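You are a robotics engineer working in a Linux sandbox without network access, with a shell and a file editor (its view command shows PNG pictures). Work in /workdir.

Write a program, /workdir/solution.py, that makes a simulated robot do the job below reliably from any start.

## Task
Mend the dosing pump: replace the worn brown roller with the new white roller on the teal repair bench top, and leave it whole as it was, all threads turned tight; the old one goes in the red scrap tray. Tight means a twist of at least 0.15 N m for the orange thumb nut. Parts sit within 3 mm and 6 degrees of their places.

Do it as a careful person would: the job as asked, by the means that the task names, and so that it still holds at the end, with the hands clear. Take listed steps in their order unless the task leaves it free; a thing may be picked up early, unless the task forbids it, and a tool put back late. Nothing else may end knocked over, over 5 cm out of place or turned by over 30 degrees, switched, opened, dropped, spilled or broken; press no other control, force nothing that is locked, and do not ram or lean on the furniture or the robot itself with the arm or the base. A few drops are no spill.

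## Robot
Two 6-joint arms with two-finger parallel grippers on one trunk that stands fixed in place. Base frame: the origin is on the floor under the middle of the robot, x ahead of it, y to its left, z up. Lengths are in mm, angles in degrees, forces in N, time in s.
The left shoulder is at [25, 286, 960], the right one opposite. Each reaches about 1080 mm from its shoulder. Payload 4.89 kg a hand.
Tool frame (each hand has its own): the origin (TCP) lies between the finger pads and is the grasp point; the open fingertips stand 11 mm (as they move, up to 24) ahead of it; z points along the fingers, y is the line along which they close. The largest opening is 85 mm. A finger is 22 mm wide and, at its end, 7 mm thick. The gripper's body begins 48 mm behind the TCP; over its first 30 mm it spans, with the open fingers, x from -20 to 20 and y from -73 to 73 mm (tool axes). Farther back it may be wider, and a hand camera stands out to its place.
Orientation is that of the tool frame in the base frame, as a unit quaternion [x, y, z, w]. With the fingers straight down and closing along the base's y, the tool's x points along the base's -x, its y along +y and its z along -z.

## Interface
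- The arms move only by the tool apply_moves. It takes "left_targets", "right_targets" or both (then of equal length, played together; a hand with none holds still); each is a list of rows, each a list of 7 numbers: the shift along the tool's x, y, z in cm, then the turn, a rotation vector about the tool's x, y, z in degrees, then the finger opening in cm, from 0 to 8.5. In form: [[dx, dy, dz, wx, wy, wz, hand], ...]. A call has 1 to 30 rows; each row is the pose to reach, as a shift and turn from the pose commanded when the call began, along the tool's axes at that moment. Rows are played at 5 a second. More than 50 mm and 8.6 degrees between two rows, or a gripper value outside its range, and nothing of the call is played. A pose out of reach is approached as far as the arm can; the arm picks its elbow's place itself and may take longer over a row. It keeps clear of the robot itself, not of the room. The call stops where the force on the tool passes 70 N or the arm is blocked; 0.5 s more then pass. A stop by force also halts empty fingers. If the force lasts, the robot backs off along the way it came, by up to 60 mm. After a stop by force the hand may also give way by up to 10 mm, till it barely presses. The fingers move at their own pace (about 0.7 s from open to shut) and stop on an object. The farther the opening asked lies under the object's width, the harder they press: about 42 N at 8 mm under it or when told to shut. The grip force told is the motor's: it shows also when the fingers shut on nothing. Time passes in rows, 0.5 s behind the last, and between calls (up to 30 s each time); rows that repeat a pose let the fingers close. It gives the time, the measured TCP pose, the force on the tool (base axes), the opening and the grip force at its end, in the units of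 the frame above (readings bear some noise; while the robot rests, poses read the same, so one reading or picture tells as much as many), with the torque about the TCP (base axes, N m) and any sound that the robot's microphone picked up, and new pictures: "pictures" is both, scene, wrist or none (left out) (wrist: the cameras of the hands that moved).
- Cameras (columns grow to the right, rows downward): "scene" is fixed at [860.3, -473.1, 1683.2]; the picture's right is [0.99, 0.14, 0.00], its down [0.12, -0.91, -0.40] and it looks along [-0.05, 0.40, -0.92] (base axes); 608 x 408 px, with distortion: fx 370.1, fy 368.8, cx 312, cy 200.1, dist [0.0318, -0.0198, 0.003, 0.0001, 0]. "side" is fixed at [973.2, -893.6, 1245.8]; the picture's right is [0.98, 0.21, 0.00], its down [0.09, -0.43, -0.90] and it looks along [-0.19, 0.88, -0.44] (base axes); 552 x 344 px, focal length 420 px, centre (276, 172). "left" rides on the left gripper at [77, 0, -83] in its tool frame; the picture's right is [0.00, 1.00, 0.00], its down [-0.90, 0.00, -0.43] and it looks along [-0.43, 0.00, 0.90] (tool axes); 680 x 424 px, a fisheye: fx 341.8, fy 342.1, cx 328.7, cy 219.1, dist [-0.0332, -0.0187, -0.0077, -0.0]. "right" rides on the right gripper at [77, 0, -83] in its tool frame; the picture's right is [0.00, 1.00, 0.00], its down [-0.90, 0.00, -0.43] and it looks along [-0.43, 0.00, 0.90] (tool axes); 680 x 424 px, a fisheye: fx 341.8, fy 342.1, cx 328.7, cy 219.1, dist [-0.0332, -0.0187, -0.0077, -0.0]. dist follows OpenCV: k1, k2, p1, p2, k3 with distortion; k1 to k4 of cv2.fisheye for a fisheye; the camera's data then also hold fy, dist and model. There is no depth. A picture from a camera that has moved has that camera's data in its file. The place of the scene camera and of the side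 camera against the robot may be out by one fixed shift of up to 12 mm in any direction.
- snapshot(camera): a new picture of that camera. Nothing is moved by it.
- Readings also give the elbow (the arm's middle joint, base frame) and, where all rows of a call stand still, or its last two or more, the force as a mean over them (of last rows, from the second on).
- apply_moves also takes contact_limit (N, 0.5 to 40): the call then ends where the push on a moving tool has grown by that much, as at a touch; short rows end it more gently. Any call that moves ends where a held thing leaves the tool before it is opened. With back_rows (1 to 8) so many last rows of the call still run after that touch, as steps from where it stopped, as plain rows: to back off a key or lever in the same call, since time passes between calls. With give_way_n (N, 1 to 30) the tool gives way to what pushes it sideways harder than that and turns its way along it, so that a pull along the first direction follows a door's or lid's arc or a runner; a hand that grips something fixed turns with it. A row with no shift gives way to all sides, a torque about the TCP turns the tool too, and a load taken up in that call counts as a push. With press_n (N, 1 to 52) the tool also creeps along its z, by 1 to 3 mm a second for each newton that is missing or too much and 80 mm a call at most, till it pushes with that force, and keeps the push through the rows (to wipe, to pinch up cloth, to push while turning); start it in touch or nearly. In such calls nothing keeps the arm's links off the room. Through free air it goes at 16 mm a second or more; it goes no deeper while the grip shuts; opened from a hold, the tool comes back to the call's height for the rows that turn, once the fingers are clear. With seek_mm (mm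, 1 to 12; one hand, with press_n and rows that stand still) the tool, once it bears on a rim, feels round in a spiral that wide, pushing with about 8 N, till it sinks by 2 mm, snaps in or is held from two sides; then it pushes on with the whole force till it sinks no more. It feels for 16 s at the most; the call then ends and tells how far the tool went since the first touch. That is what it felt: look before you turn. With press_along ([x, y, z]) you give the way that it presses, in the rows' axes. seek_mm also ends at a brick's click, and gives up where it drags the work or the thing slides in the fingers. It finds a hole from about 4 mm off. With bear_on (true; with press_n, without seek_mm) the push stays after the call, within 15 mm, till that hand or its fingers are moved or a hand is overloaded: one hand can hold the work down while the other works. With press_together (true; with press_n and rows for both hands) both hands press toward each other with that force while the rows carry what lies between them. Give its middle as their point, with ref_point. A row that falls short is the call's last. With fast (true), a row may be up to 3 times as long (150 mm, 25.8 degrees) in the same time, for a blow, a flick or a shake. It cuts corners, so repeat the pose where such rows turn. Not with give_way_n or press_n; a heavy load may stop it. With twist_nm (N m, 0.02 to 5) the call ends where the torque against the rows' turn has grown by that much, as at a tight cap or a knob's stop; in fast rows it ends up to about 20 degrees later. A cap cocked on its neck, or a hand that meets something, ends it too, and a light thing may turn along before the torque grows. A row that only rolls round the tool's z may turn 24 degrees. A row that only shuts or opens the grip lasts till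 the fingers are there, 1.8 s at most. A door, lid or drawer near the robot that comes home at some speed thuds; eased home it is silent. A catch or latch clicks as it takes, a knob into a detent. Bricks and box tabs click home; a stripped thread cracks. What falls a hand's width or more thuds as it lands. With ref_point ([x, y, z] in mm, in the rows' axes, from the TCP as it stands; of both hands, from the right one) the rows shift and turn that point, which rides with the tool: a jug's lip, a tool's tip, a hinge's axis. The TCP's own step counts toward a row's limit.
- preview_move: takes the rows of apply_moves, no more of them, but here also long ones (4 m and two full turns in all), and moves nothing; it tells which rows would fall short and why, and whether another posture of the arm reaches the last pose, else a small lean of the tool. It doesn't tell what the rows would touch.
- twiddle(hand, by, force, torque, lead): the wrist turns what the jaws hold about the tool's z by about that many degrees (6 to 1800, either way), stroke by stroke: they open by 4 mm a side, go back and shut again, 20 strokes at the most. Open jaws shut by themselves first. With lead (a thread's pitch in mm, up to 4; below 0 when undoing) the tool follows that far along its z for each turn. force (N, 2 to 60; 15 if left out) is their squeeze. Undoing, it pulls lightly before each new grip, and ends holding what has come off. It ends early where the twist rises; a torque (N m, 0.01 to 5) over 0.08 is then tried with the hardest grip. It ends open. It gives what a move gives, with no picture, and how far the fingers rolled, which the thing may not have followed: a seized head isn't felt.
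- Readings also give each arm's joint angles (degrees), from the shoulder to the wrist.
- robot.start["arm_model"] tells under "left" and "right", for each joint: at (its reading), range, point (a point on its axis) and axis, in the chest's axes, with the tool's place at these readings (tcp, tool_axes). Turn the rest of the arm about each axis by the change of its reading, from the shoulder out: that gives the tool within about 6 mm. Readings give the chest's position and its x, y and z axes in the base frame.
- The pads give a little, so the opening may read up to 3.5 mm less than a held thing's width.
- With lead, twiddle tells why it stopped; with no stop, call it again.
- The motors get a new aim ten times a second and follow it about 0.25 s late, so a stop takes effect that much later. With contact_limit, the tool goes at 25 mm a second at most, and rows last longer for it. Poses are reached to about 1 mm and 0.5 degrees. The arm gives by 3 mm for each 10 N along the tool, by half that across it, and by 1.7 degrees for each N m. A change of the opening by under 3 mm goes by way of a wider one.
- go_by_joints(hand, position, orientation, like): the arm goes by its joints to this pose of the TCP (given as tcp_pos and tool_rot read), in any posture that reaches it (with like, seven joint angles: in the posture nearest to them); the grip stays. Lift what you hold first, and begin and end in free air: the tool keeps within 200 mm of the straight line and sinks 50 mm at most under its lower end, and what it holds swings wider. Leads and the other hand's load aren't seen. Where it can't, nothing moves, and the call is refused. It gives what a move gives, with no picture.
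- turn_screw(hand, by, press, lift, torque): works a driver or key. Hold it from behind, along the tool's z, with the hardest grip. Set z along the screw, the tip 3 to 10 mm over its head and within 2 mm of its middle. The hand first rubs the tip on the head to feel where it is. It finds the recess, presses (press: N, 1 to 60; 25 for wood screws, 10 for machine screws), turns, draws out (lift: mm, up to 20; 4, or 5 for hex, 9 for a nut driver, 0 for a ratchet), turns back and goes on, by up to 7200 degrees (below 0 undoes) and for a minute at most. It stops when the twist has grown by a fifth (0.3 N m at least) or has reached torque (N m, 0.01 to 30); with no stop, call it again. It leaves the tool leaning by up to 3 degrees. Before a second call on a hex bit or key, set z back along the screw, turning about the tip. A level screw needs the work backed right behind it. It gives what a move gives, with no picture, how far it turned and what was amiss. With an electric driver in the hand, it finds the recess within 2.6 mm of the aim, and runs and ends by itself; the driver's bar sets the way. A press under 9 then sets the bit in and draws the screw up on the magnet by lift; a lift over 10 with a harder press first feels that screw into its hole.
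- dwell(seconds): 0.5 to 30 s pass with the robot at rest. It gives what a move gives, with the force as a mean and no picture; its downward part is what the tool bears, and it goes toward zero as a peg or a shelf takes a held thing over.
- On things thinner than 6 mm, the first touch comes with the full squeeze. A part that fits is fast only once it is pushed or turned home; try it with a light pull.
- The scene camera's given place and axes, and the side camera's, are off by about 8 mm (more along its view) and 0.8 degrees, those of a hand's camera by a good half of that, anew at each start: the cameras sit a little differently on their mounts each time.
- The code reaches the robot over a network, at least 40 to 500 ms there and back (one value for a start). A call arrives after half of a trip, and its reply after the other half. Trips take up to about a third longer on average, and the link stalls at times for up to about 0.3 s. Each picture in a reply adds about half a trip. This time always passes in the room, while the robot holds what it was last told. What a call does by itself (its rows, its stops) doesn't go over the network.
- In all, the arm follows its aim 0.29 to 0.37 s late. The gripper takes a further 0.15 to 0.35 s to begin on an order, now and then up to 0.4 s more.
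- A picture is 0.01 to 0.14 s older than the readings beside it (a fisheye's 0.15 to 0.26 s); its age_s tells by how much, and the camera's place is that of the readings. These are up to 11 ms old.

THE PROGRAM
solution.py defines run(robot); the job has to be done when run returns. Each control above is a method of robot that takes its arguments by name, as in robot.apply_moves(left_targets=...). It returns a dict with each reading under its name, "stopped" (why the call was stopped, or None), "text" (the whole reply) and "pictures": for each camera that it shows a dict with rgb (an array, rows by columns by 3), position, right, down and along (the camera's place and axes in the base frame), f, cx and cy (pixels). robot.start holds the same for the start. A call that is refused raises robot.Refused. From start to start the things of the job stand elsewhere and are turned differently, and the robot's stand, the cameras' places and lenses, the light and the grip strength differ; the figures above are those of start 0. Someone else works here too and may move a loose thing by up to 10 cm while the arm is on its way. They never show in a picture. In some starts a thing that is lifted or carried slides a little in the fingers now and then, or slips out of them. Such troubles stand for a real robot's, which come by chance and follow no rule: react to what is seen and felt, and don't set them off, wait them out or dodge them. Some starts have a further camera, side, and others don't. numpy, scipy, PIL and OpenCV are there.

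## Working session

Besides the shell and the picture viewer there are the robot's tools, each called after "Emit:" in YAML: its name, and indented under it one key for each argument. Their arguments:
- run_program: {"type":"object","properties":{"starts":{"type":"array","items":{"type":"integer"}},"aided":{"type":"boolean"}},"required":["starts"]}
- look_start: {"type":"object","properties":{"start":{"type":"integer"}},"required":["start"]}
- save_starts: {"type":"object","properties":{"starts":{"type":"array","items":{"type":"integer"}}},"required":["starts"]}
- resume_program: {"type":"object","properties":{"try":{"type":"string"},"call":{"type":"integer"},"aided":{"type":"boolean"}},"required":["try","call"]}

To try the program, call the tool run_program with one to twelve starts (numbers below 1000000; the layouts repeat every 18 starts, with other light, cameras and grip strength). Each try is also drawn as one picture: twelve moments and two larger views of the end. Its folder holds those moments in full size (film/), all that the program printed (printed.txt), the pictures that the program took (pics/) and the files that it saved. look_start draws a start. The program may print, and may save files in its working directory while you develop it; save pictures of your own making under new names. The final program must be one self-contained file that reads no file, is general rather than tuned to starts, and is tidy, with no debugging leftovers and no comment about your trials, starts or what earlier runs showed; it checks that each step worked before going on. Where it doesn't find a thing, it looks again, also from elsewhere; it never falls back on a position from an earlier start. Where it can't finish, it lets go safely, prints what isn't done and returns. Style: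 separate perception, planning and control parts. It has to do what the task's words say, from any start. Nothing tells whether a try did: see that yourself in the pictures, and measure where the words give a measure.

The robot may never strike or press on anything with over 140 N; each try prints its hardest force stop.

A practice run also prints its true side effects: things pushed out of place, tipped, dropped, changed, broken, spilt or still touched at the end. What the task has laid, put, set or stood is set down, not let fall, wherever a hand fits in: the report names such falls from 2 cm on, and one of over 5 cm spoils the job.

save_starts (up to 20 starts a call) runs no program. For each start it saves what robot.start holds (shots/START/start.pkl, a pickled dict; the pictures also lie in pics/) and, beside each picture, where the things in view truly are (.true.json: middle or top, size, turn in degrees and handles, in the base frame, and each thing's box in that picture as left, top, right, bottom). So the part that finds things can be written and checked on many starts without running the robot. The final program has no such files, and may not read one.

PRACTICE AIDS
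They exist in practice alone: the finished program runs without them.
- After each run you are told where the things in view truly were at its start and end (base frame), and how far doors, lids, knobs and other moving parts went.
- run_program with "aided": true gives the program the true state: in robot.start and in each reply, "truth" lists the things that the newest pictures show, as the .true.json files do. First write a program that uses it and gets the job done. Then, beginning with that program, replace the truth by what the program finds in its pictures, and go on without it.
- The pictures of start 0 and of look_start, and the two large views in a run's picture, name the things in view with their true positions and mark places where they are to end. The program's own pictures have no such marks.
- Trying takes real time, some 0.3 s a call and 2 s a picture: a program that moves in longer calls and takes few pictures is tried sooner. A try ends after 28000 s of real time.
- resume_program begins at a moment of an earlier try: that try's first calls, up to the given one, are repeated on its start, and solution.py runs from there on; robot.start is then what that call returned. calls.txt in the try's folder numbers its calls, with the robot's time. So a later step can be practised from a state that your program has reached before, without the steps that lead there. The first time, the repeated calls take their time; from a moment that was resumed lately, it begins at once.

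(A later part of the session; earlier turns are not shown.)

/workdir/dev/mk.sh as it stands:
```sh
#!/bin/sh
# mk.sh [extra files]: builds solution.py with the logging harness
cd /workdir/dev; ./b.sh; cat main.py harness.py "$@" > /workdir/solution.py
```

```bash
cd /workdir/dev; sed -n 1,330p src/4_control.py
```

```text
# ======================================================================================================================
# Control: moves of the arm, and the skills built on them
# ======================================================================================================================

# The torque at which a nut is felt to seat, the one aimed at, and the least accepted if the pads slip before that.
SEATING_TORQUE, AIMED_TORQUE, ENOUGH_TORQUE = 0.12, 0.33, 0.24
NUT_OPENING = 36
WRIST_PLAY = 0.6


class Unfinished(Exception):
    """A step can't be done."""


class Setback(Exception):
    """A step has failed in a way that another attempt may mend."""


def retried(action, times):
    """Calls action(number of the attempt) until it gets through without a setback."""
    for number in range(times):
        try:
            return action(number)
        except Setback as setback:
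            if number == times - 1:
                raise Unfinished(setback) from setback
            print(f'Trying again: {setback}.')


class Arm:
    """One arm. Every move is worked out from the pose last measured, so each one also corrects the one before."""

    def __init__(self, robot, side):
        self.robot, self.side = robot, side
        self.bias, self._idle_twist = np.zeros(3), 0.0
        self.opening = min(robot.start[f'{side}_width'], FULL_OPENING)
        self._note(robot.start)

    def _note(self, reply):
        axes = Rotation.from_quat(reply[f'{self.side}_tool_rot']).as_matrix()
        self._reading = Pose(reply[f'{self.side}_tcp_pos'], axes)
        self.width, self.roll = reply[f'{self.side}_width'], reply[f'{self.side}_joint angles'][-1]
        self.twist = reply[f'{self.side}_torque'][2] - self._idle_twist
        if self.opening > 0:
            self._idle_twist += 0.1 * self.twist
        return bool(reply['stopped'])

    @property
    def pose(self):
        return Pose(self._reading.p + self.bias, self._reading.R)

    def _play(self, steps, **options):
        """Plays poses given in the tool frame. True if the call was stopped."""
        rows = [[*map(float, step.p / 10), *map(float, rotation_vector(step.R)), self.opening / 10] for step in steps]
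        return self._note(self.robot.apply_moves(**{f'{self.side}_targets': rows}, **options))

    def follow(self, poses, stride=30, **options):
        """Moves through the poses in rows of at most the stride. True if it was stopped on the way."""
        rows = []
        for a, b in zip([self.pose, *poses], poses):
            count = 1 + int(max(length(b.p - a.p) / stride, a.turn_to(b) / 8) - 1e-6)
            rows += [a.toward(b, share) for share in np.linspace(0, 1, count + 1)[1:]]
        for first in range(0, len(rows), 27):
            batch = rows[first:first + 27]
            if first:
                batch.insert(0, self.pose.toward(batch[0], 0.5))
            if length(batch[0].p - self.pose.p) > 48 or self.pose.turn_to(batch[0]) > 8.5:
                return True
            if self._play([self.pose.inverse() * pose for pose in batch], **options):
                return True
        return False

    def feel(self, goal, limit, stride=1.5):
        """Creeps toward the goal. True if it touched something. A turn within the wrist's play is left out."""
        if self.pose.turn_to(goal) < WRIST_PLAY:
            goal = Pose(goal.p + (goal.axis - self.pose.axis) * fingertip(self.width), self.pose.R)
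        return self.follow([goal], stride, contact_limit=limit)

    def grip(self, opening):
        self.opening = float(np.clip(opening, 0, FULL_OPENING))
        self._play([Pose()])

    def let_go(self, opening):
        """Opens the fingers and draws them up clear of what they were round."""
        self.grip(opening)
        self.follow([self.pose.raised(30)], 12)

    def spin(self, angle, pivot=(0, 0, 0), pitch=0.0, step=23.9, **options):
        """Rolls about the tool's z through the pivot, along a thread of that pitch. True if it was stopped."""
        angles = np.linspace(0, angle, 2 + int(abs(angle) / step))[1:]
        steps = [Pose(pivot).raised(pitch * a / 360).spun(a) * Pose(pivot).inverse() for a in angles]
        return self._play(steps, **options)

    def press(self, **options):
        """Pushes straight down with a light, steady force."""
        self._play([Pose()] * 4, press_n=8, press_along=[float(v) for v in -self.pose.R[2]], **options)

    def seek(self):
        """Presses, and feels round for the hole or pin below."""
        self.press(seek_mm=4)

    def look(self, mount):
        """A picture from the hand at rest. The camera's stated place is steadier than the TCP's, and corrects it."""
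        self._note(self.robot.dwell(seconds=0.5))
        view = View(self.robot.snapshot(camera=self.side)['pictures'][self.side], mount, self.width)
        self.bias += 0.2 * np.clip(view.tool.p - self.pose.p, -2, 2)
        return view


class Worker:
    """The skills of the job. Each checks its own result, and raises Setback or Unfinished if it has failed."""

    def __init__(self, robot):
        self.robot, self.arm = robot, Arm(robot, 'right')
        self.kinematics = Kinematics(robot.start, 'right')
        self.mount, self.scene, self.just_found = np.zeros(6), None, None
        self.load = self.held = self.held_width = None

    # Moving and looking

    def planner(self, without=None):
        return Planner(self.kinematics, self.scene, without)

    def check_load(self):
        """Raises Setback if the part has left the fingers."""
        if self.load and self.arm.width < self.held_width / 2:
            part, self.load = self.load, None
            part.lose(self.arm.pose * self.held)
            raise Setback(f'the {part.name} slipped out of the fingers')

    def travel(self, goal, opening=None):
        arm = self.arm
        carried = [*finger_solids(round(arm.width))]
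        if self.load:
            carried.append(self.held.apply(self.load.shape.points))
        elif opening is not None:
            arm.opening = min(opening, FULL_OPENING)
            carried += finger_solids(round(arm.opening))
        stride = 22 if self.load else 32
        for _ in range(3):
            stopped = arm.follow(self.planner().path(arm.pose, goal, carried, stride), stride + 3)
            self.check_load()
            if stopped:
                arm.follow([arm.pose.raised(30)])
            elif length(arm.pose.p - goal.p) < 4 and arm.pose.turn_to(goal) < 1.5:
                return
        raise Setback('the hand could not get where it was going')

    def look(self):
        view = self.arm.look(self.mount)
        self.check_load()
        if self.scene:
            self.scene.bench.add_view(view)
        return view

    def look_from(self, tool):
        self.travel(tool, FULL_OPENING)
        return self.look()

    def fixed_view(self, camera='scene'):
        return View(self.robot.snapshot(camera=camera)['pictures'][camera])

    def overview(self, point):
        """Pictures of a wide stretch of bench around the point, one after the other."""
        return (self.look_from(tool) for tool in self.planner().viewpoints(point, 190))

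    def watch_pump(self, view):
        """Follows the pump in that view and returns how far it has moved. Raises Setback if it had to be sought."""
        before = self.scene.pump.pose
        if self.scene.track_pump(view):
            return length(self.scene.pump.pose.p - before.p)
        self.arm.follow([self.arm.pose.raised(50)])
        if not any(self.scene.find_pump(view) for view in self.overview(before.p + 40 * Z)):
            raise Unfinished('the pump is out of sight')
        raise Setback('the pump was not where it had been')

    def examine_rotor(self, reading):
        """Takes a reading of the rotor, from one side after the other until it succeeds."""
        def attempt(number):
            tools = self.planner().viewpoints(self.scene.pump.pose.p + DISC_SEAT * Z, 70)
            if not tools:
                raise Unfinished('the rotor is out of reach')
            view = self.look_from(tools[number % len(tools)])
            self.watch_pump(view)
            if not reading(view):
                raise Setback('the rotor did not show what was looked for')

        retried(attempt, 4)

    # Getting to know the bench

    def survey(self):
        """Finds the pump, the tray and the new roller, and maps the bench."""
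        self.withdraw_left_arm()
        views = retried(lambda _: self.locate_pump(), 3)
        scene = self.scene
        if not any(scene.find_tray(view) for view in reversed(views)):
            self.search_tray()
        spots = [point for view in views for point in scene.spots(scene.new_roller, view)]
        scene.new_roller.lose(Pose(next(filter(scene.plausible, spots), scene.pump.pose.p)))
        self.search(scene.new_roller)

    def withdraw_left_arm(self):
        """Draws the idle hand back in front of its own shoulder, where it is in nobody's way."""
        left = Arm(self.robot, 'left')
        home = Pose(Kinematics(self.robot.start, 'left').shoulder + (420, 10, 120), left.pose.R)
        left.follow([left.pose.raised(max(0, home.p[2] - left.pose.p[2])), home], 40)

    def first_views(self):
        """Ever more pictures in which the pump may show: from the fixed cameras, then from a sweep of the hand."""
        yield self.fixed_view()
        if 'side' in self.robot.start['pictures']:
            yield self.fixed_view('side')
        for heading in (0, -25, 25, 50):
            point = self.kinematics.shoulder + turned(Z, heading) @ (560, 0, 130)
            self.arm.follow([Pose(point, pointing_down(heading, 15))])
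            yield self.look()
            yield self.fixed_view()

    def locate_pump(self):
        """Closes in on the pump and calibrates the hand camera on it. Returns the two widest views."""
        first, rough = first_with_pump(self.first_views())
        if rough is None:
            raise Setback('the pump is nowhere to be seen')
        self.scene = Scene(rough)
        self.scene.bench.add_view(first)
        self.scene.find_tray(first)
        high, near = first_with_pump(self.overview(rough.p + 50 * Z))
        if near is None:
            raise Setback('the hand camera does not find the pump')
        self.scene.place_pump(near)
        views = [high, *map(self.look_from, self.planner().calibration_poses())]
        mount, pump, misfit = calibrate(views, near, self.scene.pump_outline())
        if len(views) < 5 or misfit > 0.8:
            raise Setback('the hand camera could not be calibrated on the pump')
        self.mount, self.scene = mount, Scene(pump)
        first.pose = Pose(first.pose.p + pump.p - rough.p, first.pose.R)
        for view in (first, *views):
            self.scene.bench.add_view(view)
        return first, high

    def search_tray(self):
        scene = self.scene
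        stations = ([scene.tray.pose.p] if scene.tray.pose else []) + self.planner().ring_of_stations()
        if not any(scene.find_tray(view) for station in stations for view in self.overview(station)):
            raise Unfinished('the scrap tray is nowhere to be seen')

    def stations(self, part):
        """Where to look for a part: where it was last, where the fixed camera shows its like, then all round."""
        scene, last = self.scene, part.last_seen.p
        yield np.r_[last[:2], scene.bench.level + (50 if scene.over_pump(last) else 12)]
        spots = filter(scene.plausible, scene.spots(part, self.fixed_view()))
        yield from sorted(spots, key=lambda point: length(point - last))[:3]
        yield scene.pump.pose.p + 50 * Z
        yield from self.planner().ring_of_stations()

    def search(self, part):
        """Finds a lost part in whatever pose it has come to rest."""
        self.just_found = part
        if part.shape.colour is PALE and self.feel_for(part):
            return
        for station in self.stations(part):
            for _ in range(3):
                views = [self.look_from(tool) for tool in self.planner().viewpoints(station, 70)]
                pose = self.scene.recognise(part, views) if len(views) == 2 else None
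                if pose is None:
                    break
                middle = pose.apply(part.shape.middle)
                if length(middle - station) < 50:
                    return self.scene.note_found(part, pose)
                station = middle
        raise Unfinished(f'the {part.name} is nowhere to be seen')

    def height_above_seat(self, part):
        """Presses on a part's seat with a fingertip either side of what stands up through it. None if it is empty."""
        pump, shape = self.scene.pump.pose, part.shape
        top = self.scene.seat_of(part).apply(shape.points[:, 2].max() * Z)
        opening, heading = (30, pump.yaw + 90) if shape is COVER else (8, bearing(pump.p - top))
        tool = Pose(top + fingertip(opening) * Z, pointing_down(heading))
        self.travel(tool.raised(shape.entry + 15), opening)
        self.arm.feel(tool.raised(-4), 6)
        height = self.arm.pose.p[2] - tool.p[2]
        self.arm.follow([tool.raised(shape.entry + 15)], 12)
        return height if height > -2.5 else None

    def feel_for(self, part):
        """A pale part hardly shows against the pump, so one lost over its seat is felt for. True if it is there."""
        if not part.seat or length((part.last_seen.p - self.scene.seat_of(part).p)[:2]) > 25:
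            return False
        height = self.height_above_seat(part)
        if height is not None:
            self.scene.mount(part, height if height > 2 else 0)
        return height is not None

    @staticmethod
    def lose_track(part, why):
        part.lose(part.pose)
        raise Setback(f'the {part.name} {why}')

    def persist(self, part, attempt, done):
        """Makes attempts with the part until done() holds, finding it again whenever it has been lost."""
        def until_done(_):
            for _ in range(3):
                if self.load is None and part.pose is None:
                    self.search(part)
                if self.load is None and done():
                    return
                attempt()
            raise Setback(f'the {part.name} is not where it should be')

        retried(until_done, 12)

    # Picking up and setting down

    def descend(self, goal, limit=6):
        """Comes down onto the goal in stages, each correcting the last. True if something was in the way."""
        for height, stride in ((9, 5), (3, 3), (0, 2)):
            if self.arm.pose.p[2] > goal.p[2] + height + 1 and self.arm.feel(goal.raised(height), limit, stride):
                return self.arm.pose.p[2] > goal.p[2] + 2.5
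        return False

    def take(self, part, tool, opening, squarely=True):
        """Looks once more, grips the part and lifts it free. A part just found may be hidden in that last look."""
        arm, scene, shape, planned = self.arm, self.scene, part.shape, part.pose
        self.travel(tool.raised(28), opening)
        view = self.look()
        if part.mounted:
            self.watch_pump(view)
        elif not scene.confirm(part, view) and part is not self.just_found:
            self.lose_track(part, 'was not where it had been')
```

```bash
cd /workdir/dev; sed -n 331,650p src/4_control.py
```

```text
        blocked = self.descend(part.pose * planned.inverse() * tool)
        if not blocked:
            arm.grip(0)
        if blocked or arm.width < 6 or (squarely and abs(arm.width - shape.width) > 4):
            arm.let_go(opening)
            if part.mounted and blocked:
                raise Setback(f'the fingers did not get round the {part.name}')
            self.lose_track(part, 'could not be gripped')
        if not part.mounted and part.pose.tilt < 1:
            scene.confirm(part, self.look())
        self.hold(part, arm.pose.inverse() * part.pose)
        self.lift(shape.entry + 5)

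    def hold(self, part, held):
        """Notes the part as the hand's load. The fingers have centred it between them."""
        held.p[1] -= held.apply(np.mean(part.shape.band) * Z)[1]
        self.load, self.held, self.held_width, self.just_found = part, held, self.arm.width, None
        part.pose, part.mounted = None, False

    def lift(self, height):
        goal = self.arm.pose.raised(height)
        for limit in (8, 12, 16):
            touched = self.arm.feel(goal, limit, 4)
            self.check_load()
            if not touched:
                return
        part = self.load
        self.release()
        self.lose_track(part, 'did not come free')

    def release(self, spare=12):
        """Lets go of the load where it is."""
        part, arm = self.load, self.arm
        part.pose, self.load = arm.pose * self.held, None
        arm.let_go(arm.width + spare)

    def lower(self, tool):
        """Lowers the load until it is borne. Returns how far above the planned pose that was."""
        arm = self.arm
        if not arm.feel(tool.raised(5), 3, 4):
            self.check_load()
            arm.feel(tool.raised(-10), 2.5, 1.2)
        self.check_load()
        return arm.pose.p[2] - tool.p[2]

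    def park(self, tilt=0):
        """Sets the load down on bare bench, at that tilt if it can be done, and sees where it has come to rest."""
        part, planner = self.load, self.planner()
        tool = planner.on_bench(part, self.held, tilt) or planner.on_bench(part, self.held, None)
        if tool is None:
            raise Unfinished(f'there is no room for the {part.name}')
        self.travel(tool.raised(22))
        height = self.lower(tool)
        self.release()
        pose = part.pose
        if pose.tilt < 10 and abs(height) < 3:
            part.pose = Pose([*pose.p[:2], self.scene.bench.level], swing(pose.axis, Z) @ pose.R)
            if self.scene.confirm(part, self.look()):
                return
        part.lose(pose)
        self.search(part)

    def start_afresh(self, why):
        """Sets the load down, to be looked at and gripped anew."""
        part = self.load
        self.park()
        self.lose_track(part, why)

    def fetch(self, part, *next_places):
        """Takes the part so that it can go on to one of the places, first rearranging it if need be."""
        for _ in range(5):
            planner = self.planner(without=part)
            for place in next_places:
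                grasp = planner.grasp(part, partial(place, planner))
                if grasp:
                    return self.take(part, *grasp)
            self.rearrange(part, planner)
        raise Unfinished(f'the {part.name} can not be set up for a good grip')

    def rearrange(self, part, planner):
        """Turns a fallen part toward upright or, failing that, moves it out into the open."""
        for tilt in (0, 20, 90, 100):
            if 15 < part.pose.tilt - tilt < HIGHEST_LEAN - LOWEST_LEAN:
                grasp = planner.grasp(part, partial(planner.on_bench, tilt=tilt))
                if grasp:
                    self.take(part, *grasp)
                    return self.park(tilt)
        pinch = planner.pinch(part)
        if pinch is None:
            raise Unfinished(f'there is no way to grip the {part.name}')
        self.take(part, *pinch, squarely=False)
        self.park(None)

    # Taking the pump apart

    def take_off(self, part):
        """Moves a part from the pump to the bench."""
        def attempt():
            if part.shape is NUT and part.mounted:
                self.unscrew(part)
            if self.load is None:
                self.fetch(part, Planner.on_bench)
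            self.park()

        self.persist(part, attempt, lambda: not self.scene.over_pump(part.middle, part.shape.width / 2))

    def take_off_disc(self):
        self.examine_rotor(self.scene.measure_rotor)
        self.take_off(self.scene.disc)

    def scrap_worn_roller(self):
        """Tells the worn roller from the sound ones and sets it down in the tray."""
        scene, placed = self.scene, []
        self.examine_rotor(scene.identify_worn_roller)
        part = scene.worn_roller

        def attempt():
            if self.load is None:
                as_it_lies = partial(Planner.in_tray, tilts=[0 if part.pose.tilt < 45 else 90])
                self.fetch(part, as_it_lies, Planner.in_tray)
            tool, expected = self.planner().in_tray(part, self.held), scene.tray.pose.p
            if tool is None:
                raise Unfinished('the tray is out of reach')
            self.travel(tool.raised(36))
            if not scene.find_tray(self.look()):
                self.search_tray()
            if length(scene.tray.pose.p - expected) > 8:
                raise Setback('the tray was not where it had been')
            if self.lower(tool) > 14:
                self.lift(25)
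                raise Setback('something was in the way in the tray')
            self.release(spare=10)
            placed.append(True)
            if not scene.shows_in_tray(part, self.look()):
                self.lose_track(part, 'did not show in the tray')

        self.persist(part, attempt, lambda: placed and scene.in_tray(part.middle))

    # Putting it together

    def put_on(self, part):
        """Moves a part from the bench onto its seat in the pump, and makes sure that it is home."""
        home = []

        def attempt():
            if not part.mounted:
                if self.load is None:
                    self.fetch(part, Planner.on_seat)
                rise = self.insert()
                if part.shape is NUT:
                    rise = self.start_thread()
                self.release(spare=9)
                self.scene.mount(part, rise if rise > 1.5 else 0)
            if part.shape is NUT:
                self.tighten(part)
            elif part.shape is DISC:
                self.check_seated(part)
            elif part.rise:
                self.press_home(part)
            self.scene.mount(part)
            home.append(True)

        self.persist(part, attempt, lambda: home)

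    def check_grip(self, view):
        """Takes the load's new place in the fingers if it has clearly slid there."""
        held, score = in_hand(self.load.shape, self.held, view)
        if score > 0.85 and (length(held.p - self.held.p) > 3 or self.held.turn_to(held) > 5):
            self.held = held

    def insert(self):
        """Brings the load over its pins and down as far as it goes without turning. Returns how high it has stayed."""
        arm, part, shape = self.arm, self.load, self.load.shape

        def seated():
            return self.planner().on_seat(part, self.held) or self.start_afresh('did not sit well in the fingers')

        def creep():
            arm.feel(arm.pose.raised(bottom - 3 - arm.pose.p[2]), 4)

        self.check_grip(self.look())
        self.travel(seated().raised(shape.entry + 12))
        view = self.look()
        if self.watch_pump(view) > 5:
            raise Setback('the pump had moved')
        if shape.colour is not PALE:
            self.check_grip(view)
        tool = seated()
        bottom = tool.p[2] + (THREAD_LENGTH if shape is NUT else 0)
        self.descend(tool.raised(shape.entry + 2), limit=4)
        for push in (creep, arm.press, creep, arm.seek):
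            self.check_load()
            if arm.pose.p[2] > bottom + 1.5:
                push()
        self.check_load()
        height = arm.pose.p[2] - bottom
        if not -3 < height < max(2.5, shape.entry - 12):
            self.lift(shape.entry + 8 - height)
            self.start_afresh('did not go onto its seat')
        return height

    def check_seated(self, part):
        view = self.look()
        self.watch_pump(view)
        if not self.scene.shows_seated(part, view):
            self.lose_track(part, 'did not show on its seat')

    def press_home(self, part):
        height = self.height_above_seat(part)
        if height is None:
            self.lose_track(part, 'was not on its seat')
        if height > 2:
            self.scene.mount(part, height)
            self.take_off(part)
            raise Setback(f'the {part.name} did not go down onto its seat')

    # Threads

    def reach_round(self, nut, roll):
        """Lowers the open fingers round a nut on its stud, with the wrist at that roll."""
        def tool():
            height = np.mean(NUT.band) - NUT.depth + fingertip(NUT.width)
            return self.kinematics.with_roll(nut.pose.p + height * Z, -Z, roll)

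        self.travel(tool().raised(25), NUT_OPENING)
        self.watch_pump(self.look())
        if self.descend(tool()):
            self.arm.let_go(NUT_OPENING)
            self.lose_track(nut, 'was not where it had been')

    def regrip(self, nut, roll):
        """Turns the wrist to that roll with the fingers open round the nut, and grips it."""
        arm = self.arm
        if abs(roll - arm.roll) > 5:
            arm.grip(NUT_OPENING)
            arm.spin(roll - arm.roll)
        arm.grip(0)
        if abs(arm.width - NUT.width) > 3:
            arm.let_go(NUT_OPENING)
            self.lose_track(nut, 'could not be gripped')

    def stroke(self, nut, way, **options):
        """Turns a nut on (way 1) or off (way -1) through the wrist's whole range. True if the turn was stopped."""
        self.regrip(nut, -way * WRIST_RANGE)
        before = self.arm.roll
        stopped = self.arm.spin(way * WRIST_RANGE - before, pitch=THREAD_PITCH, **options)
        advance = THREAD_PITCH * (self.arm.roll - before) / 360
        self.scene.mount(nut, np.clip(nut.rise - advance, 0, THREAD_LENGTH + 1))
        return stopped

    def comes_off(self):
        """A light pull on the gripped nut. True if it followed."""
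        start = self.arm.pose.p[2]
        self.arm.feel(self.arm.pose.raised(5), 4)
        return self.arm.pose.p[2] - start > 2.5 or self.arm.width < NUT.width / 2

    def unscrew(self, nut):
        """Undoes the nut, stroke by stroke, and ends holding it clear of the stud."""
        self.reach_round(nut, WRIST_RANGE)
        for _ in range(12):
            self.stroke(nut, -1)
            held = self.arm.pose.inverse() * nut.pose
            if nut.rise > THREAD_LENGTH - 0.2 and self.comes_off():
                self.hold(nut, held)
                return self.lift(NUT.entry - 3)
        raise Unfinished(f'the {nut.name} does not come off')

    def start_thread(self):
        """Turns the held nut on its stud so that a light pull no longer lifts it. Returns how far up it still is."""
        arm, before = self.arm, self.arm.roll
        arm.spin(WRIST_RANGE - before, self.held.apply(NUT_TOP * Z) * (1, 1, 0), THREAD_PITCH, twist_nm=SEATING_TORQUE)
        advance = THREAD_PITCH * (arm.roll - before) / 360
        if self.comes_off():
            self.lift(NUT.entry)
            self.start_afresh('did not catch the thread')
        return THREAD_LENGTH - advance

    def tighten(self, nut):
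        """Runs the nut down its stud, pulls it tight and lets go."""
        self.reach_round(nut, -WRIST_RANGE)
        tight = any(self.stroke(nut, 1, twist_nm=SEATING_TORQUE) and self.pull_tight(nut) for _ in range(10))
        self.arm.let_go(NUT_OPENING)
        if not tight:
            raise Unfinished(f'the {nut.name} does not come tight')

    def pull_tight(self, nut):
        """Turns the gripped nut on in small steps. False if the torque doesn't build up."""
        arm, torques = self.arm, []
        if arm.roll > WRIST_RANGE - 80:
            self.regrip(nut, 0)
        while len(torques) < 12 and max(torques, default=0) < AIMED_TORQUE:
            arm.spin(6, step=2.1)
            torques.append(arm.twist)
        return max(torques) >= AIMED_TORQUE or sorted(torques)[-2] >= ENOUGH_TORQUE

    # Leaving

    def stand_back(self):
        """Sets down whatever is still held and takes the hand clear of the bench."""
        arm = self.arm
        with suppress(Setback, Unfinished):
            if self.load:
                self.park()
        if self.load:
            arm.feel(arm.pose.raised(-150), 3, 5)
            self.load = None
        if arm.opening == 0:
            arm.let_go(arm.width + 10)
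        if self.scene:
            arm.follow([arm.pose.raised(40)])
            home = self.kinematics.shoulder + turned(Z, self.kinematics.outward(arm.pose.p)) @ (620, 0, 0)
            home[2] = self.scene.bench.level + 300
            self.travel(self.kinematics.with_roll(home, -Z, arm.roll), FULL_OPENING)
```

```bash
cd /workdir/dev; ./mk.sh; cat summ.py; cat fk2.py; timeout 500 python fk2.py 17 2>&1 | tail -20
```

```text
import sys,re,numpy as np
for d in sys.argv[1:]:
    L=open(d+'/log.txt').read().split('\n'); print('==',d)
    held=[re.search(r'HELD (.*?) err (\[.*?\]) yaw (\S+) tilt (\S+?)[; ]',l) for l in L]
    big=[f'{m[1]} {m[2]} y{m[3]} t{m[4]}' for m in held if m and (np.linalg.norm(eval(m[2])[:2])>1.3 or abs(eval(m[2])[2])>2 or abs(float(m[3]))>2 or abs(eval(m[4].replace('/','-')))>2)]
    print(' held off:',big)
    print(' seeks',sum('seek_mm' in l for l in L),'insert',[round(float(l.split()[2]),1) for l in L if '< insert' in l])
    print(' tight',[[re.search(r'T \[.*?, .*?, (.*?)\]',k)[1] for k in L[max(i-4,0):i] if '(3, [0.0, 0.0, 0.0, 0.0, 0.0, 6.0' in k] for i,l in enumerate(L) if '< pull_tight' in l])
    F=[np.hypot(*eval(re.search(r'F (\[.*?\])',l)[1])[:2]) for l in L if re.search(r'\(1[45], .*, 0\.0\]\)',l) and '0.09' in l]
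    print(' stroke F',np.round(np.percentile(F,[50,90,100]),1) if F else '', 'min match',sorted(float(l.split()[-1]) for l in L if 'match' in l)[:5])
    for i,l in enumerate(L):
        if 'Trying' in l or 'Stopped' in l or 'REFUSED' in l or 'left the' in l or 'sound' in l.lower() or 'Traceback' in l: print('  ',l[:60],'...',l[-110:] if len(l)>60 else '')
import sys, os
os.makedirs('/tmp/fk'+sys.argv[1], exist_ok=True); os.chdir('/tmp/fk'+sys.argv[1]); os.system('rm -f *')
sys.path[:0]=['/workdir','/workdir/dev']
import fake, solution
f=fake.Fake(int(sys.argv[1]),seed=1); solution.run(f); print(f.verdict(), f.warn)
cal [1.07, 2.59, 1.07, -0.35, 0.26, 0.12] [885.96, -151.03, 740.07] -44.99 0.19
The pump is mended.
calls 348 pics 47 sim 567.0999999999998 wall 48 cpu 49
(True, [1, 1, 1, 1, 1, 1]) {}
```

Emit:
run_program:
  starts: [34,35,36,37,38,39,40,41]
  aided: true

```text
start 34: the program ran to its end; ended at 803 s after 350 calls; force stops 0; side effects: none; picture: runs/014_start34/film.png
truly, at the start (base frame, mm): white roller middle [625.0, -28.0, 753.0], turned 55.0 degrees; blue rotor disc middle [851.0, -186.0, 809.0], turned -45.0 degrees; clear pump cover middle [851.0, -186.0, 810.0], turned -45.0 degrees; orange thumb nut middle [811.0, -147.0, 822.0], turned -45.0 degrees; orange thumb nut middle [890.0, -226.0, 822.0], turned -45.0 degrees; worn brown roller middle [837.0, -200.0, 786.0], turned -45.0 degrees; scrap top [1020.0, -313.0, 744.0], turned -45.0 degrees
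truly, at the end (base frame, mm): white roller middle [837.0, -199.0, 786.0], turned 60.0 degrees; blue rotor disc middle [851.0, -186.0, 809.0], turned -46.0 degrees; clear pump cover middle [850.0, -186.0, 810.0], turned -45.0 degrees; orange thumb nut middle [811.0, -147.0, 822.0], turned 108.0 degrees; orange thumb nut middle [890.0, -226.0, 822.0], turned 100.0 degrees; worn brown roller middle [1024.0, -318.0, 757.0], turned 113.0 degrees; scrap top [1020.0, -313.0, 744.0], turned -45.0 degrees; dosing pump middle [867.0, -170.0, 783.0], turned -45.0 degrees
cal [0.15, 2.34, -11.56, 0.06, 0.16, 0.32] [850.34, -185.88, 740.08] -45.23 0.32
The pump is mended.
calls 350 pics 47 sim 802.5 wall 1800 cpu 45

start 35: the program ran to its end; ended at 776 s after 384 calls; force stops 0; side effects: none; picture: runs/014_start35/film.png
truly, at the start (base frame, mm): white roller middle [831.0, 34.0, 753.0], turned -142.0 degrees; white roller middle [904.0, -156.0, 786.0], turned -45.0 degrees; blue rotor disc middle [886.0, -151.0, 809.0], turned -45.0 degrees; clear pump cover middle [886.0, -151.0, 810.0], turned -45.0 degrees; orange thumb nut middle [846.0, -111.0, 822.0], turned -45.0 degrees; orange thumb nut middle [926.0, -190.0, 822.0], turned -45.0 degrees; worn brown roller middle [873.0, -164.0, 786.0], turned -45.0 degrees; scrap top [1056.0, -278.0, 744.0], turned -45.0 degrees
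truly, at the end (base frame, mm): white roller middle [871.0, -164.0, 786.0], turned -145.0 degrees; white roller middle [904.0, -156.0, 786.0], turned -45.0 degrees; white roller middle [880.0, -132.0, 786.0], turned -45.0 degrees; blue rotor disc middle [885.0, -150.0, 809.0], turned -45.0 degrees; clear pump cover middle [885.0, -150.0, 810.0], turned -45.0 degrees; orange thumb nut middle [846.0, -111.0, 822.0], turned 114.0 degrees; orange thumb nut middle [925.0, -190.0, 822.0], turned 120.0 degrees; worn brown roller middle [1044.0, -282.0, 757.0], turned 69.0 degrees; scrap top [1056.0, -278.0, 744.0], turned -45.0 degrees; dosing pump middle [902.0, -134.0, 783.0], turned -45.0 degrees
cal [2.98, -0.05, 8.43, 0.16, -0.06, -0.21] [886.59, -150.47, 739.84] -44.98 0.31
Trying again: the left thumb nut did not catch the thread.
The pump is mended.
calls 384 pics 54 sim 776.4 wall 1808 cpu 51

start 36: the program ran to its end; ended at 704 s after 358 calls; force stops 0; side effects: none; picture: runs/014_start36/film.png
truly, at the start (base frame, mm): white roller middle [714.0, -9.0, 753.0], turned -55.0 degrees; white roller middle [881.0, -132.0, 786.0], turned -45.0 degrees; blue rotor disc middle [886.0, -151.0, 809.0], turned -45.0 degrees; clear pump cover middle [886.0, -151.0, 810.0], turned -45.0 degrees; orange thumb nut middle [846.0, -111.0, 822.0], turned -45.0 degrees; orange thumb nut middle [926.0, -190.0, 822.0], turned -45.0 degrees; worn brown roller middle [873.0, -164.0, 786.0], turned -45.0 degrees; scrap top [1056.0, -278.0, 744.0], turned -45.0 degrees
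truly, at the end (base frame, mm): white roller middle [873.0, -164.0, 786.0], turned -53.0 degrees; blue rotor disc middle [886.0, -151.0, 809.0], turned -45.0 degrees; clear pump cover middle [886.0, -150.0, 810.0], turned -45.0 degrees; orange thumb nut middle [846.0, -112.0, 822.0], turned 115.0 degrees; orange thumb nut middle [925.0, -191.0, 822.0], turned 110.0 degrees; worn brown roller middle [1045.0, -282.0, 757.0], turned 68.0 degrees; scrap top [1056.0, -278.0, 744.0], turned -45.0 degrees; dosing pump middle [902.0, -134.0, 783.0], turned -45.0 degrees
cal [-0.09, 2.58, -0.33, 0.06, -0.05, -0.73] [885.8, -150.6, 739.84] -44.9 0.28
The pump is mended.
calls 358 pics 48 sim 703.5 wall 1658 cpu 45

start 37: the program ran to its end; ended at 679 s after 352 calls; force stops 0; side effects: none; picture: runs/014_start37/film.png
truly, at the start (base frame, mm): white roller middle [841.0, 35.0, 753.0], turned 56.0 degrees; blue rotor disc middle [886.0, -151.0, 809.0], turned -45.0 degrees; clear pump cover middle [886.0, -151.0, 810.0], turned -45.0 degrees; orange thumb nut middle [846.0, -111.0, 822.0], turned -45.0 degrees; orange thumb nut middle [926.0, -190.0, 822.0], turned -45.0 degrees; worn brown roller middle [873.0, -164.0, 786.0], turned -45.0 degrees; scrap top [1056.0, -278.0, 744.0], turned -45.0 degrees
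truly, at the end (base frame, mm): white roller middle [872.0, -164.0, 786.0], turned 58.0 degrees; white roller middle [880.0, -133.0, 786.0], turned -45.0 degrees; blue rotor disc middle [886.0, -151.0, 809.0], turned -45.0 degrees; clear pump cover middle [886.0, -151.0, 810.0], turned -45.0 degrees; orange thumb nut middle [846.0, -111.0, 822.0], turned 108.0 degrees; orange thumb nut middle [925.0, -191.0, 822.0], turned 116.0 degrees; worn brown roller middle [1052.0, -275.0, 757.0], turned -82.0 degrees; scrap top [1056.0, -278.0, 744.0], turned -45.0 degrees; dosing pump middle [902.0, -134.0, 783.0], turned -45.0 degrees
cal [0.33, 2.83, 5.98, -0.83, 0.14, 0.21] [885.8, -151.29, 739.69] -44.96 0.29
The pump is mended.
calls 352 pics 48 sim 679.4 wall 1627 cpu 49

start 38: the program ran to its end; ended at 687 s after 354 calls; force stops 0; side effects: none; picture: runs/014_start38/film.png
truly, at the start (base frame, mm): white roller middle [775.0, -103.0, 753.0], turned -55.0 degrees; blue rotor disc middle [886.0, -151.0, 809.0], turned -45.0 degrees; clear pump cover middle [886.0, -151.0, 810.0], turned -45.0 degrees; orange thumb nut middle [846.0, -111.0, 822.0], turned -45.0 degrees; orange thumb nut middle [926.0, -190.0, 822.0], turned -45.0 degrees; worn brown roller middle [873.0, -164.0, 786.0], turned -45.0 degrees; scrap top [1056.0, -278.0, 744.0], turned -45.0 degrees; dosing pump middle [903.0, -134.0, 783.0], turned -45.0 degrees
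truly, at the end (base frame, mm): white roller middle [872.0, -164.0, 786.0], turned -38.0 degrees; white roller middle [881.0, -132.0, 786.0], turned -45.0 degrees; blue rotor disc middle [886.0, -151.0, 809.0], turned -45.0 degrees; clear pump cover middle [886.0, -151.0, 810.0], turned -45.0 degrees; orange thumb nut middle [846.0, -111.0, 822.0], turned 110.0 degrees; orange thumb nut middle [925.0, -190.0, 822.0], turned 116.0 degrees; worn brown roller middle [1051.0, -289.0, 757.0], turned 69.0 degrees; scrap top [1056.0, -278.0, 744.0], turned -45.0 degrees; dosing pump middle [902.0, -134.0, 783.0], turned -45.0 degrees
cal [-0.47, -2.13, 6.49, -0.05, -0.34, 0.27] [885.47, -150.53, 739.87] -45.11 0.26
The pump is mended.
calls 354 pics 47 sim 687.4 wall 1587 cpu 46

start 39: the program ran to its end; ended at 890 s after 451 calls; force stops 0; side effects: none; picture: runs/014_start39/film.png
truly, at the start (base frame, mm): white roller middle [661.0, -53.0, 753.0], turned 33.0 degrees; white roller middle [881.0, -132.0, 786.0], turned -45.0 degrees; blue rotor disc middle [886.0, -151.0, 809.0], turned -45.0 degrees; clear pump cover middle [886.0, -151.0, 810.0], turned -45.0 degrees; orange thumb nut middle [846.0, -111.0, 822.0], turned -45.0 degrees; orange thumb nut middle [926.0, -190.0, 822.0], turned -45.0 degrees; worn brown roller middle [873.0, -164.0, 786.0], turned -45.0 degrees; scrap top [997.0, -241.0, 744.0], turned 43.0 degrees
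truly, at the end (base frame, mm): white roller middle [872.0, -164.0, 786.0], turned 41.0 degrees; blue rotor disc middle [885.0, -150.0, 809.0], turned -45.0 degrees; clear pump cover middle [886.0, -150.0, 810.0], turned -45.0 degrees; orange thumb nut middle [846.0, -111.0, 822.0], turned 120.0 degrees; orange thumb nut middle [925.0, -190.0, 822.0], turned 111.0 degrees; worn brown roller middle [994.0, -244.0, 757.0], turned 71.0 degrees; scrap top [997.0, -241.0, 744.0], turned 43.0 degrees; dosing pump middle [902.0, -134.0, 783.0], turned -45.0 degrees; red scrap tray middle [997.0, -241.0, 753.0], turned 43.0 degrees
cal [1.32, -1.47, -2.38, 0.03, 0.48, -0.22] [886.12, -150.36, 739.84] -44.87 0.26
Trying again: the white roller slipped out of the fingers.
Trying again: the pump had moved.
Trying again: the pump had moved.
Trying again: the pump had moved.
Trying again: the cover did not sit well in the fingers.
Trying again: the left thumb nut slipped out of the fingers.
Trying again: the pump had moved.
The pump is mended.
calls 451 pics 74 sim 890.0 wall 2021 cpu 78

start 40: the program ran to its end; ended at 792 s after 358 calls; force stops 0; side effects: none; picture: runs/014_start40/film.png
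truly, at the start (base frame, mm): white roller middle [674.0, -107.0, 753.0], turned 81.0 degrees; blue rotor disc middle [851.0, -257.0, 809.0], turned -45.0 degrees; clear pump cover middle [851.0, -257.0, 810.0], turned -45.0 degrees; orange thumb nut middle [811.0, -217.0, 822.0], turned -45.0 degrees; orange thumb nut middle [890.0, -296.0, 822.0], turned -45.0 degrees; worn brown roller middle [837.0, -270.0, 786.0], turned -45.0 degrees; scrap top [1020.0, -384.0, 744.0], turned -45.0 degrees; dosing pump middle [867.0, -240.0, 783.0], turned -45.0 degrees
truly, at the end (base frame, mm): white roller middle [837.0, -270.0, 786.0], turned 83.0 degrees; white roller middle [845.0, -238.0, 786.0], turned -45.0 degrees; blue rotor disc middle [850.0, -256.0, 809.0], turned -45.0 degrees; clear pump cover middle [850.0, -257.0, 810.0], turned -45.0 degrees; orange thumb nut middle [811.0, -217.0, 822.0], turned 120.0 degrees; orange thumb nut middle [890.0, -296.0, 822.0], turned 110.0 degrees; worn brown roller middle [1024.0, -387.0, 757.0], turned 77.0 degrees; scrap top [1020.0, -384.0, 744.0], turned -45.0 degrees; dosing pump middle [867.0, -240.0, 783.0], turned -45.0 degrees
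cal [0.22, 3.68, -5.54, -0.34, -0.01, 0.23] [850.79, -256.98, 740.17] -45.02 0.29
The pump is mended.
calls 358 pics 47 sim 792.0 wall 1799 cpu 47

start 41: the program ran to its end; ended at 766 s after 381 calls; force stops 0; side effects: none; picture: runs/014_start41/film.png
truly, at the start (base frame, mm): white roller middle [680.0, 11.0, 753.0], turned -110.0 degrees; blue rotor disc middle [886.0, -151.0, 809.0], turned -45.0 degrees; clear pump cover middle [886.0, -151.0, 810.0], turned -45.0 degrees; orange thumb nut middle [846.0, -111.0, 822.0], turned -45.0 degrees; orange thumb nut middle [926.0, -190.0, 822.0], turned -45.0 degrees; worn brown roller middle [873.0, -164.0, 786.0], turned -45.0 degrees; scrap top [1056.0, -278.0, 744.0], turned -45.0 degrees
truly, at the end (base frame, mm): white roller middle [872.0, -165.0, 786.0], turned -106.0 degrees; white roller middle [881.0, -132.0, 786.0], turned -45.0 degrees; blue rotor disc middle [886.0, -151.0, 809.0], turned -45.0 degrees; clear pump cover middle [887.0, -151.0, 810.0], turned -45.0 degrees; orange thumb nut middle [846.0, -111.0, 822.0], turned 107.0 degrees; orange thumb nut middle [926.0, -190.0, 822.0], turned 97.0 degrees; worn brown roller middle [1045.0, -284.0, 757.0], turned 69.0 degrees; scrap top [1056.0, -278.0, 744.0], turned -45.0 degrees; dosing pump middle [903.0, -134.0, 783.0], turned -45.0 degrees
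cal [-0.12, -1.02, 0.02, -0.28, 0.34, 0.51] [885.98, -150.22, 739.69] -45.25 0.29
Trying again: the cover did not sit well in the fingers.
The pump is mended.
calls 381 pics 53 sim 766.1 wall 1825 cpu 53
```

```bash
cd /workdir; python dev/summ.py runs/014_*; ls runs/014_start39 | head -5; cat runs/014_start39/printed.txt
```

```text
== runs/014_start34
 held off: []
 seeks 0 insert [-0.2, -0.0, 0.5, 0.3, 0.4]
 tight [['0.1', '0.25', '0.34'], ['0.28', '0.19', '0.44']]
 stroke F [1.2 3.8 4.7] min match [0.9, 0.91, 0.96, 0.96, 0.97]
== runs/014_start35
 held off: []
 seeks 1 insert [-0.4, 0.1, -0.2, 0.4, 0.3, 0.2]
 tight [['0.09', '0.26', '0.35'], ['0.35']]
 stroke F [1.  2.4 5.1] min match [0.88, 0.89, 0.91, 0.94, 0.94]
   ## 265 t=522.0 Trying again: the left thumb nut did not catc ... ## 265 t=522.0 Trying again: the left thumb nut did not catch the thread.
== runs/014_start36
 held off: []
 seeks 1 insert [-0.1, -0.1, 0.4, 0.6, 0.3]
 tight [['0.1', '0.21', '0.31', '0.36'], ['0.32', '0.31', '0.41']]
 stroke F [2.  4.8 5.9] min match [0.89, 0.9, 0.93, 0.96, 0.96]
== runs/014_start37
 held off: ['white roller [-0.7, -1.4, -0.2] y-0.0 t0.0/0', 'white roller [-0.8, -1.3, -0.5] y-0.0 t0.0/0', 'rotor disc [-1.0, -0.9, -0.3] y0.6 t0.0/0']
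 seeks 0 insert [-0.1, -0.2, 0.7, 0.4, 0.3]
 tight [['0.21', '0.3', '0.37'], ['0.32', '0.39']]
 stroke F [2.  4.5 4.8] min match [0.73, 0.86, 0.91, 0.91, 0.91]
== runs/014_start38
 held off: []
 seeks 0 insert [-0.1, 0.1, 0.1, 0.3, 0.4]
 tight [['0.12', '0.22', '0.31', '0.46'], ['0.4']]
 stroke F [1.1 3.8 4.7] min match [0.9, 0.9, 0.9, 0.96, 0.96]
== runs/014_start39
 held off: ['cover [-1.5, 1.5, 4.5] y1.6 t2.4/0']
 seeks 1 insert [-1.3, 0.1, 0.5, 0.2, 0.2]
 tight [['0.12', '0.21', '0.29', '0.4'], ['0.33']]
 stroke F [1.8 4.  4. ] min match [0.14, 0.15, 0.63, 0.82, 0.88]
   183 t=385.4 apply (13, [-7.27, -22.75, -3.95, -0.01, 0.01, 3 ...  STOP stopped in row 10 (right hand): the held thing left the tool; the commanded pose is now the measured one
   ## 183 t=385.4 Trying again: the white roller slipped out of ... ## 183 t=385.4 Trying again: the white roller slipped out of the fingers.
   ## 256 t=502.8 Trying again: the pump had moved. ... 
   ## 261 t=507.4 Trying again: the pump had moved. ... 
   ## 266 t=512.1 Trying again: the pump had moved. ... 
   ## 278 t=535.3 Trying again: the cover did not sit well in t ... ## 278 t=535.3 Trying again: the cover did not sit well in the fingers.
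   321 t=617.7 apply (24, [-6.24, -5.01, -8.1, 0.22, -0.84, -14 ... ] STOP stopped in row 9 (right hand): the held thing left the tool; the commanded pose is now the measured one
   ## 321 t=617.7 Trying again: the left thumb nut slipped out  ... ## 321 t=617.7 Trying again: the left thumb nut slipped out of the fingers.
   ## 342 t=657.9 Trying again: the pump had moved. ... 
== runs/014_start40
 held off: []
 seeks 0 insert [0.1, 0.2, 0.7, 0.3, 0.3]
 tight [['0.35'], ['0.25', '0.28', '0.33', '0.42']]
 stroke F [2.2 3.7 5.4] min match [0.57, 0.7, 0.71, 0.76, 0.77]
== runs/014_start41
 held off: []
 seeks 1 insert [-0.1, -0.5, 0.7, 0.3, 0.1]
 tight [['0.18', '0.18', '0.3', '0.34'], ['0.06', '0.16', '0.28', '0.38']]
 stroke F [3.3 4.7 6. ] min match [0.82, 0.89, 0.89, 0.9, 0.95]
   ## 237 t=472.2 Trying again: the cover did not sit well in t ... ## 237 t=472.2 Trying again: the cover did not sit well in the fingers.
calls.txt
film
film.png
log.txt
pics
cal [1.32, -1.47, -2.38, 0.03, 0.48, -0.22] [886.12, -150.36, 739.84] -44.87 0.26
Trying again: the white roller slipped out of the fingers.
Trying again: the pump had moved.
Trying again: the pump had moved.
Trying again: the pump had moved.
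Trying again: the cover did not sit well in the fingers.
Trying again: the left thumb nut slipped out of the fingers.
Trying again: the pump had moved.
The pump is mended.
calls 451 pics 74 sim 890.0 wall 2021 cpu 78
```

```bash
cd /workdir; grep -n -B12 -A6 'pump had moved' runs/014_start39/log.txt | cut -c1-260 | head -130
```

```text
478-  > insert
479-252 t=497.5 dwell  {'seconds': 0.5} -> [793.5, -257.1, 789.0] J7 46.9 w 56.1 F [-0.2, -0.4, -1.2] T [0.01, -0.04, 0.0] 
480-253 snapshot right
481-  > check_grip 
482-    match None 0.97
483-    in_hand [-0.1, 0.0, 0.9] [0.0, -0.2, -0.1]
484-      ~ HELD cover err [0.3, 0.7, -0.1] yaw 0.1 tilt 0.0/0 | pump [886.3, -150.3, 739.8] -44.9 bias [0.22, 0.28, -0.77]
485-254 t=501.7 apply (10, [0.85, 14.1, -7.09, 0.0, 0.0, -0.01, 0.0])  -> [887.2, -149.8, 859.2] J7 53.8 w 56.1 F [0.0, 0.1, -1.1] T [0.01, 0.0, -0.02] 
486-255 t=502.8 dwell  {'seconds': 0.5} -> [887.2, -150.1, 859.2] J7 53.8 w 56.1 F [0.2, -0.2, -1.2] T [-0.01, -0.03, -0.04] 
487-256 snapshot right
488-  > track_pump 
489-  < track_pump True cpu 0.2
490:## 256 t=502.8 Trying again: the pump had moved.
491-  > insert
492-      ~ HELD cover err [0.0, 0.6, -0.8] yaw 0.1 tilt 0.0/0; rotor disc err [5.3, 4.4, -0.2] yaw -0.0 tilt 0.0/0; white roller err [5.0, 4.0, -0.1] yaw 0.0 tilt 0.0/0 | pump [890.3, -146.6, 739.8] -44.99 bias [0.22, 0.25, -0.71]
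493-257 t=504.5 dwell  {'seconds': 0.5} -> [887.2, -150.1, 859.2] J7 53.8 w 56.1 F [-0.5, 0.2, -0.5] T [0.02, 0.01, -0.03] 
494-258 snapshot right
495-  > check_grip 
496-    match None 0.82
497-    in_hand [1.0, -1.0, -4.5] [0.0, 2.9, -1.3]
498-      ~ HELD cover err [0.0, 0.6, -0.8] yaw 0.1 tilt 0.0/0; rotor disc err [5.3, 4.4, -0.2] yaw -0.0 tilt 0.0/0; white roller err [5.0, 4.0, -0.1] yaw 0.0 tilt 0.0/0 | pump [890.3, -146.6, 739.8] -44.99 bias [0.22, 0.22, -0.67]
499-259 t=506.2 apply (1, [-0.04, 0.43, -0.11, -0.0, -0.0, 0.08, 0.0])  -> [890.3, -148.2, 860.4] J7 53.9 w 56.1 F [0.2, 0.1, -0.9] T [-0.01, -0.03, -0.02] 
500-260 t=507.4 dwell  {'seconds': 0.5} -> [890.3, -148.3, 860.3] J7 53.9 w 56.1 F [0.6, 0.1, -1.0] T [-0.02, -0.02, 0.03] 
501-261 snapshot right
502-  > track_pump 
503-  < track_pump True cpu 0.1
504:## 261 t=507.4 Trying again: the pump had moved.
505-  > insert
506-      ~ HELD cover err [0.1, 0.4, -0.7] yaw 0.1 tilt 0.0/0; rotor disc err [1.5, 0.5, -0.2] yaw 0.0 tilt 0.0/0; white roller err [1.1, 0.1, -0.1] yaw 0.0 tilt 0.0/0 | pump [886.5, -150.5, 739.8] -44.92 bias [0.17, 0.25, -0.65]
507-262 t=509.1 dwell  {'seconds': 0.5} -> [890.3, -148.3, 860.3] J7 53.9 w 56.1 F [-0.2, -0.1, -0.7] T [-0.02, -0.01, -0.01] 
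508-263 snapshot right
509-  > check_grip 
510-    match None 0.63
511-    in_hand [0.8, -0.4, 0.0] [-0.0, -0.8, 0.4]
512-      ~ HELD cover err [0.1, 0.4, -0.7] yaw 0.1 tilt 0.0/0; rotor disc err [1.5, 0.5, -0.2] yaw 0.0 tilt 0.0/0; white roller err [1.1, 0.1, -0.1] yaw 0.0 tilt 0.0/0 | pump [886.5, -150.5, 739.8] -44.92 bias [0.13, 0.27, -0.65]
513-264 t=510.9 apply (1, [0.05, -0.46, -0.0, -0.0, -0.0, 0.01, 0.0])  -> [887.5, -151.1, 860.0] J7 53.8 w 56.1 F [0.0, -0.2, -0.4] T [0.03, 0.0, -0.02] 
514-265 t=512.1 dwell  {'seconds': 0.5} -> [887.4, -151.0, 860.1] J7 53.8 w 56.1 F [0.0, -0.3, -1.0] T [0.01, -0.02, 0.01] 
515-266 snapshot right
516-  > track_pump 
517-  < track_pump True cpu 0.1
518:## 266 t=512.1 Trying again: the pump had moved.
519-  > insert
520-      ~ HELD cover err [0.2, 0.7, 0.2] yaw 0.1 tilt 0.0/0; rotor disc err [5.6, 4.4, -0.2] yaw -0.0 tilt 0.0/0; white roller err [5.2, 4.0, -0.1] yaw 0.0 tilt 0.0/0 | pump [890.6, -146.6, 739.8] -44.98 bias [0.19, 0.22, -0.64]
521-267 t=513.8 dwell  {'seconds': 0.5} -> [887.4, -151.0, 860.1] J7 53.8 w 56.1 F [-0.1, 0.8, -1.0] T [-0.02, 0.01, 0.0] 
522-268 snapshot right
523-  > check_grip 
524-    match None 0.88
--
675-  > insert
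676-338 t=649.8 dwell  {'seconds': 0.5} -> [779.1, -96.4, 785.3] J7 -15.6 w 26.1 F [-0.2, -0.6, -0.3] T [0.0, -0.01, 0.01] 
677-339 snapshot right
678-  > check_grip 
679-    match (11, 42) 1.0
680-    in_hand [-0.7, 0.0, 0.3] [-0.0, -0.6, -0.1]
681-      ~ HELD left thumb nut err [-0.2, 0.7, -0.4] yaw 0.0 tilt 0.0/0 | pump [890.7, -146.4, 739.8] -44.99 bias [0.11, 0.31, -0.67]
682-340 t=656.7 apply (23, [-5.66, -4.51, -8.16, -0.27, -0.07, -140.75, 0.0])  -> [850.3, -108.0, 867.3] J7 -158.1 w 26.1 F [0.1, -0.2, -0.4] T [0.02, 0.02, 0.01] 
683-341 t=657.9 dwell  {'seconds': 0.5} -> [850.2, -108.0, 867.1] J7 -158.1 w 26.1 F [0.5, 0.5, -0.1] T [0.0, -0.02, -0.03] 
684-342 snapshot right
685-  > track_pump 
686-  < track_pump True cpu 0.2
687:## 342 t=657.9 Trying again: the pump had moved.
688-  > insert
689-      ~ HELD left thumb nut err [0.8, 0.2, -0.5] yaw 0.0 tilt 0.2/0 | pump [886.3, -150.7, 739.8] -44.82 bias [0.14, 0.32, -0.64]
690-343 t=659.6 dwell  {'seconds': 0.5} -> [850.2, -107.9, 867.1] J7 -158.1 w 26.1 F [0.4, -0.6, 0.5] T [-0.03, 0.04, 0.0] 
691-344 snapshot right
692-  > check_grip 
693-    match (11, 42) 1.0
```

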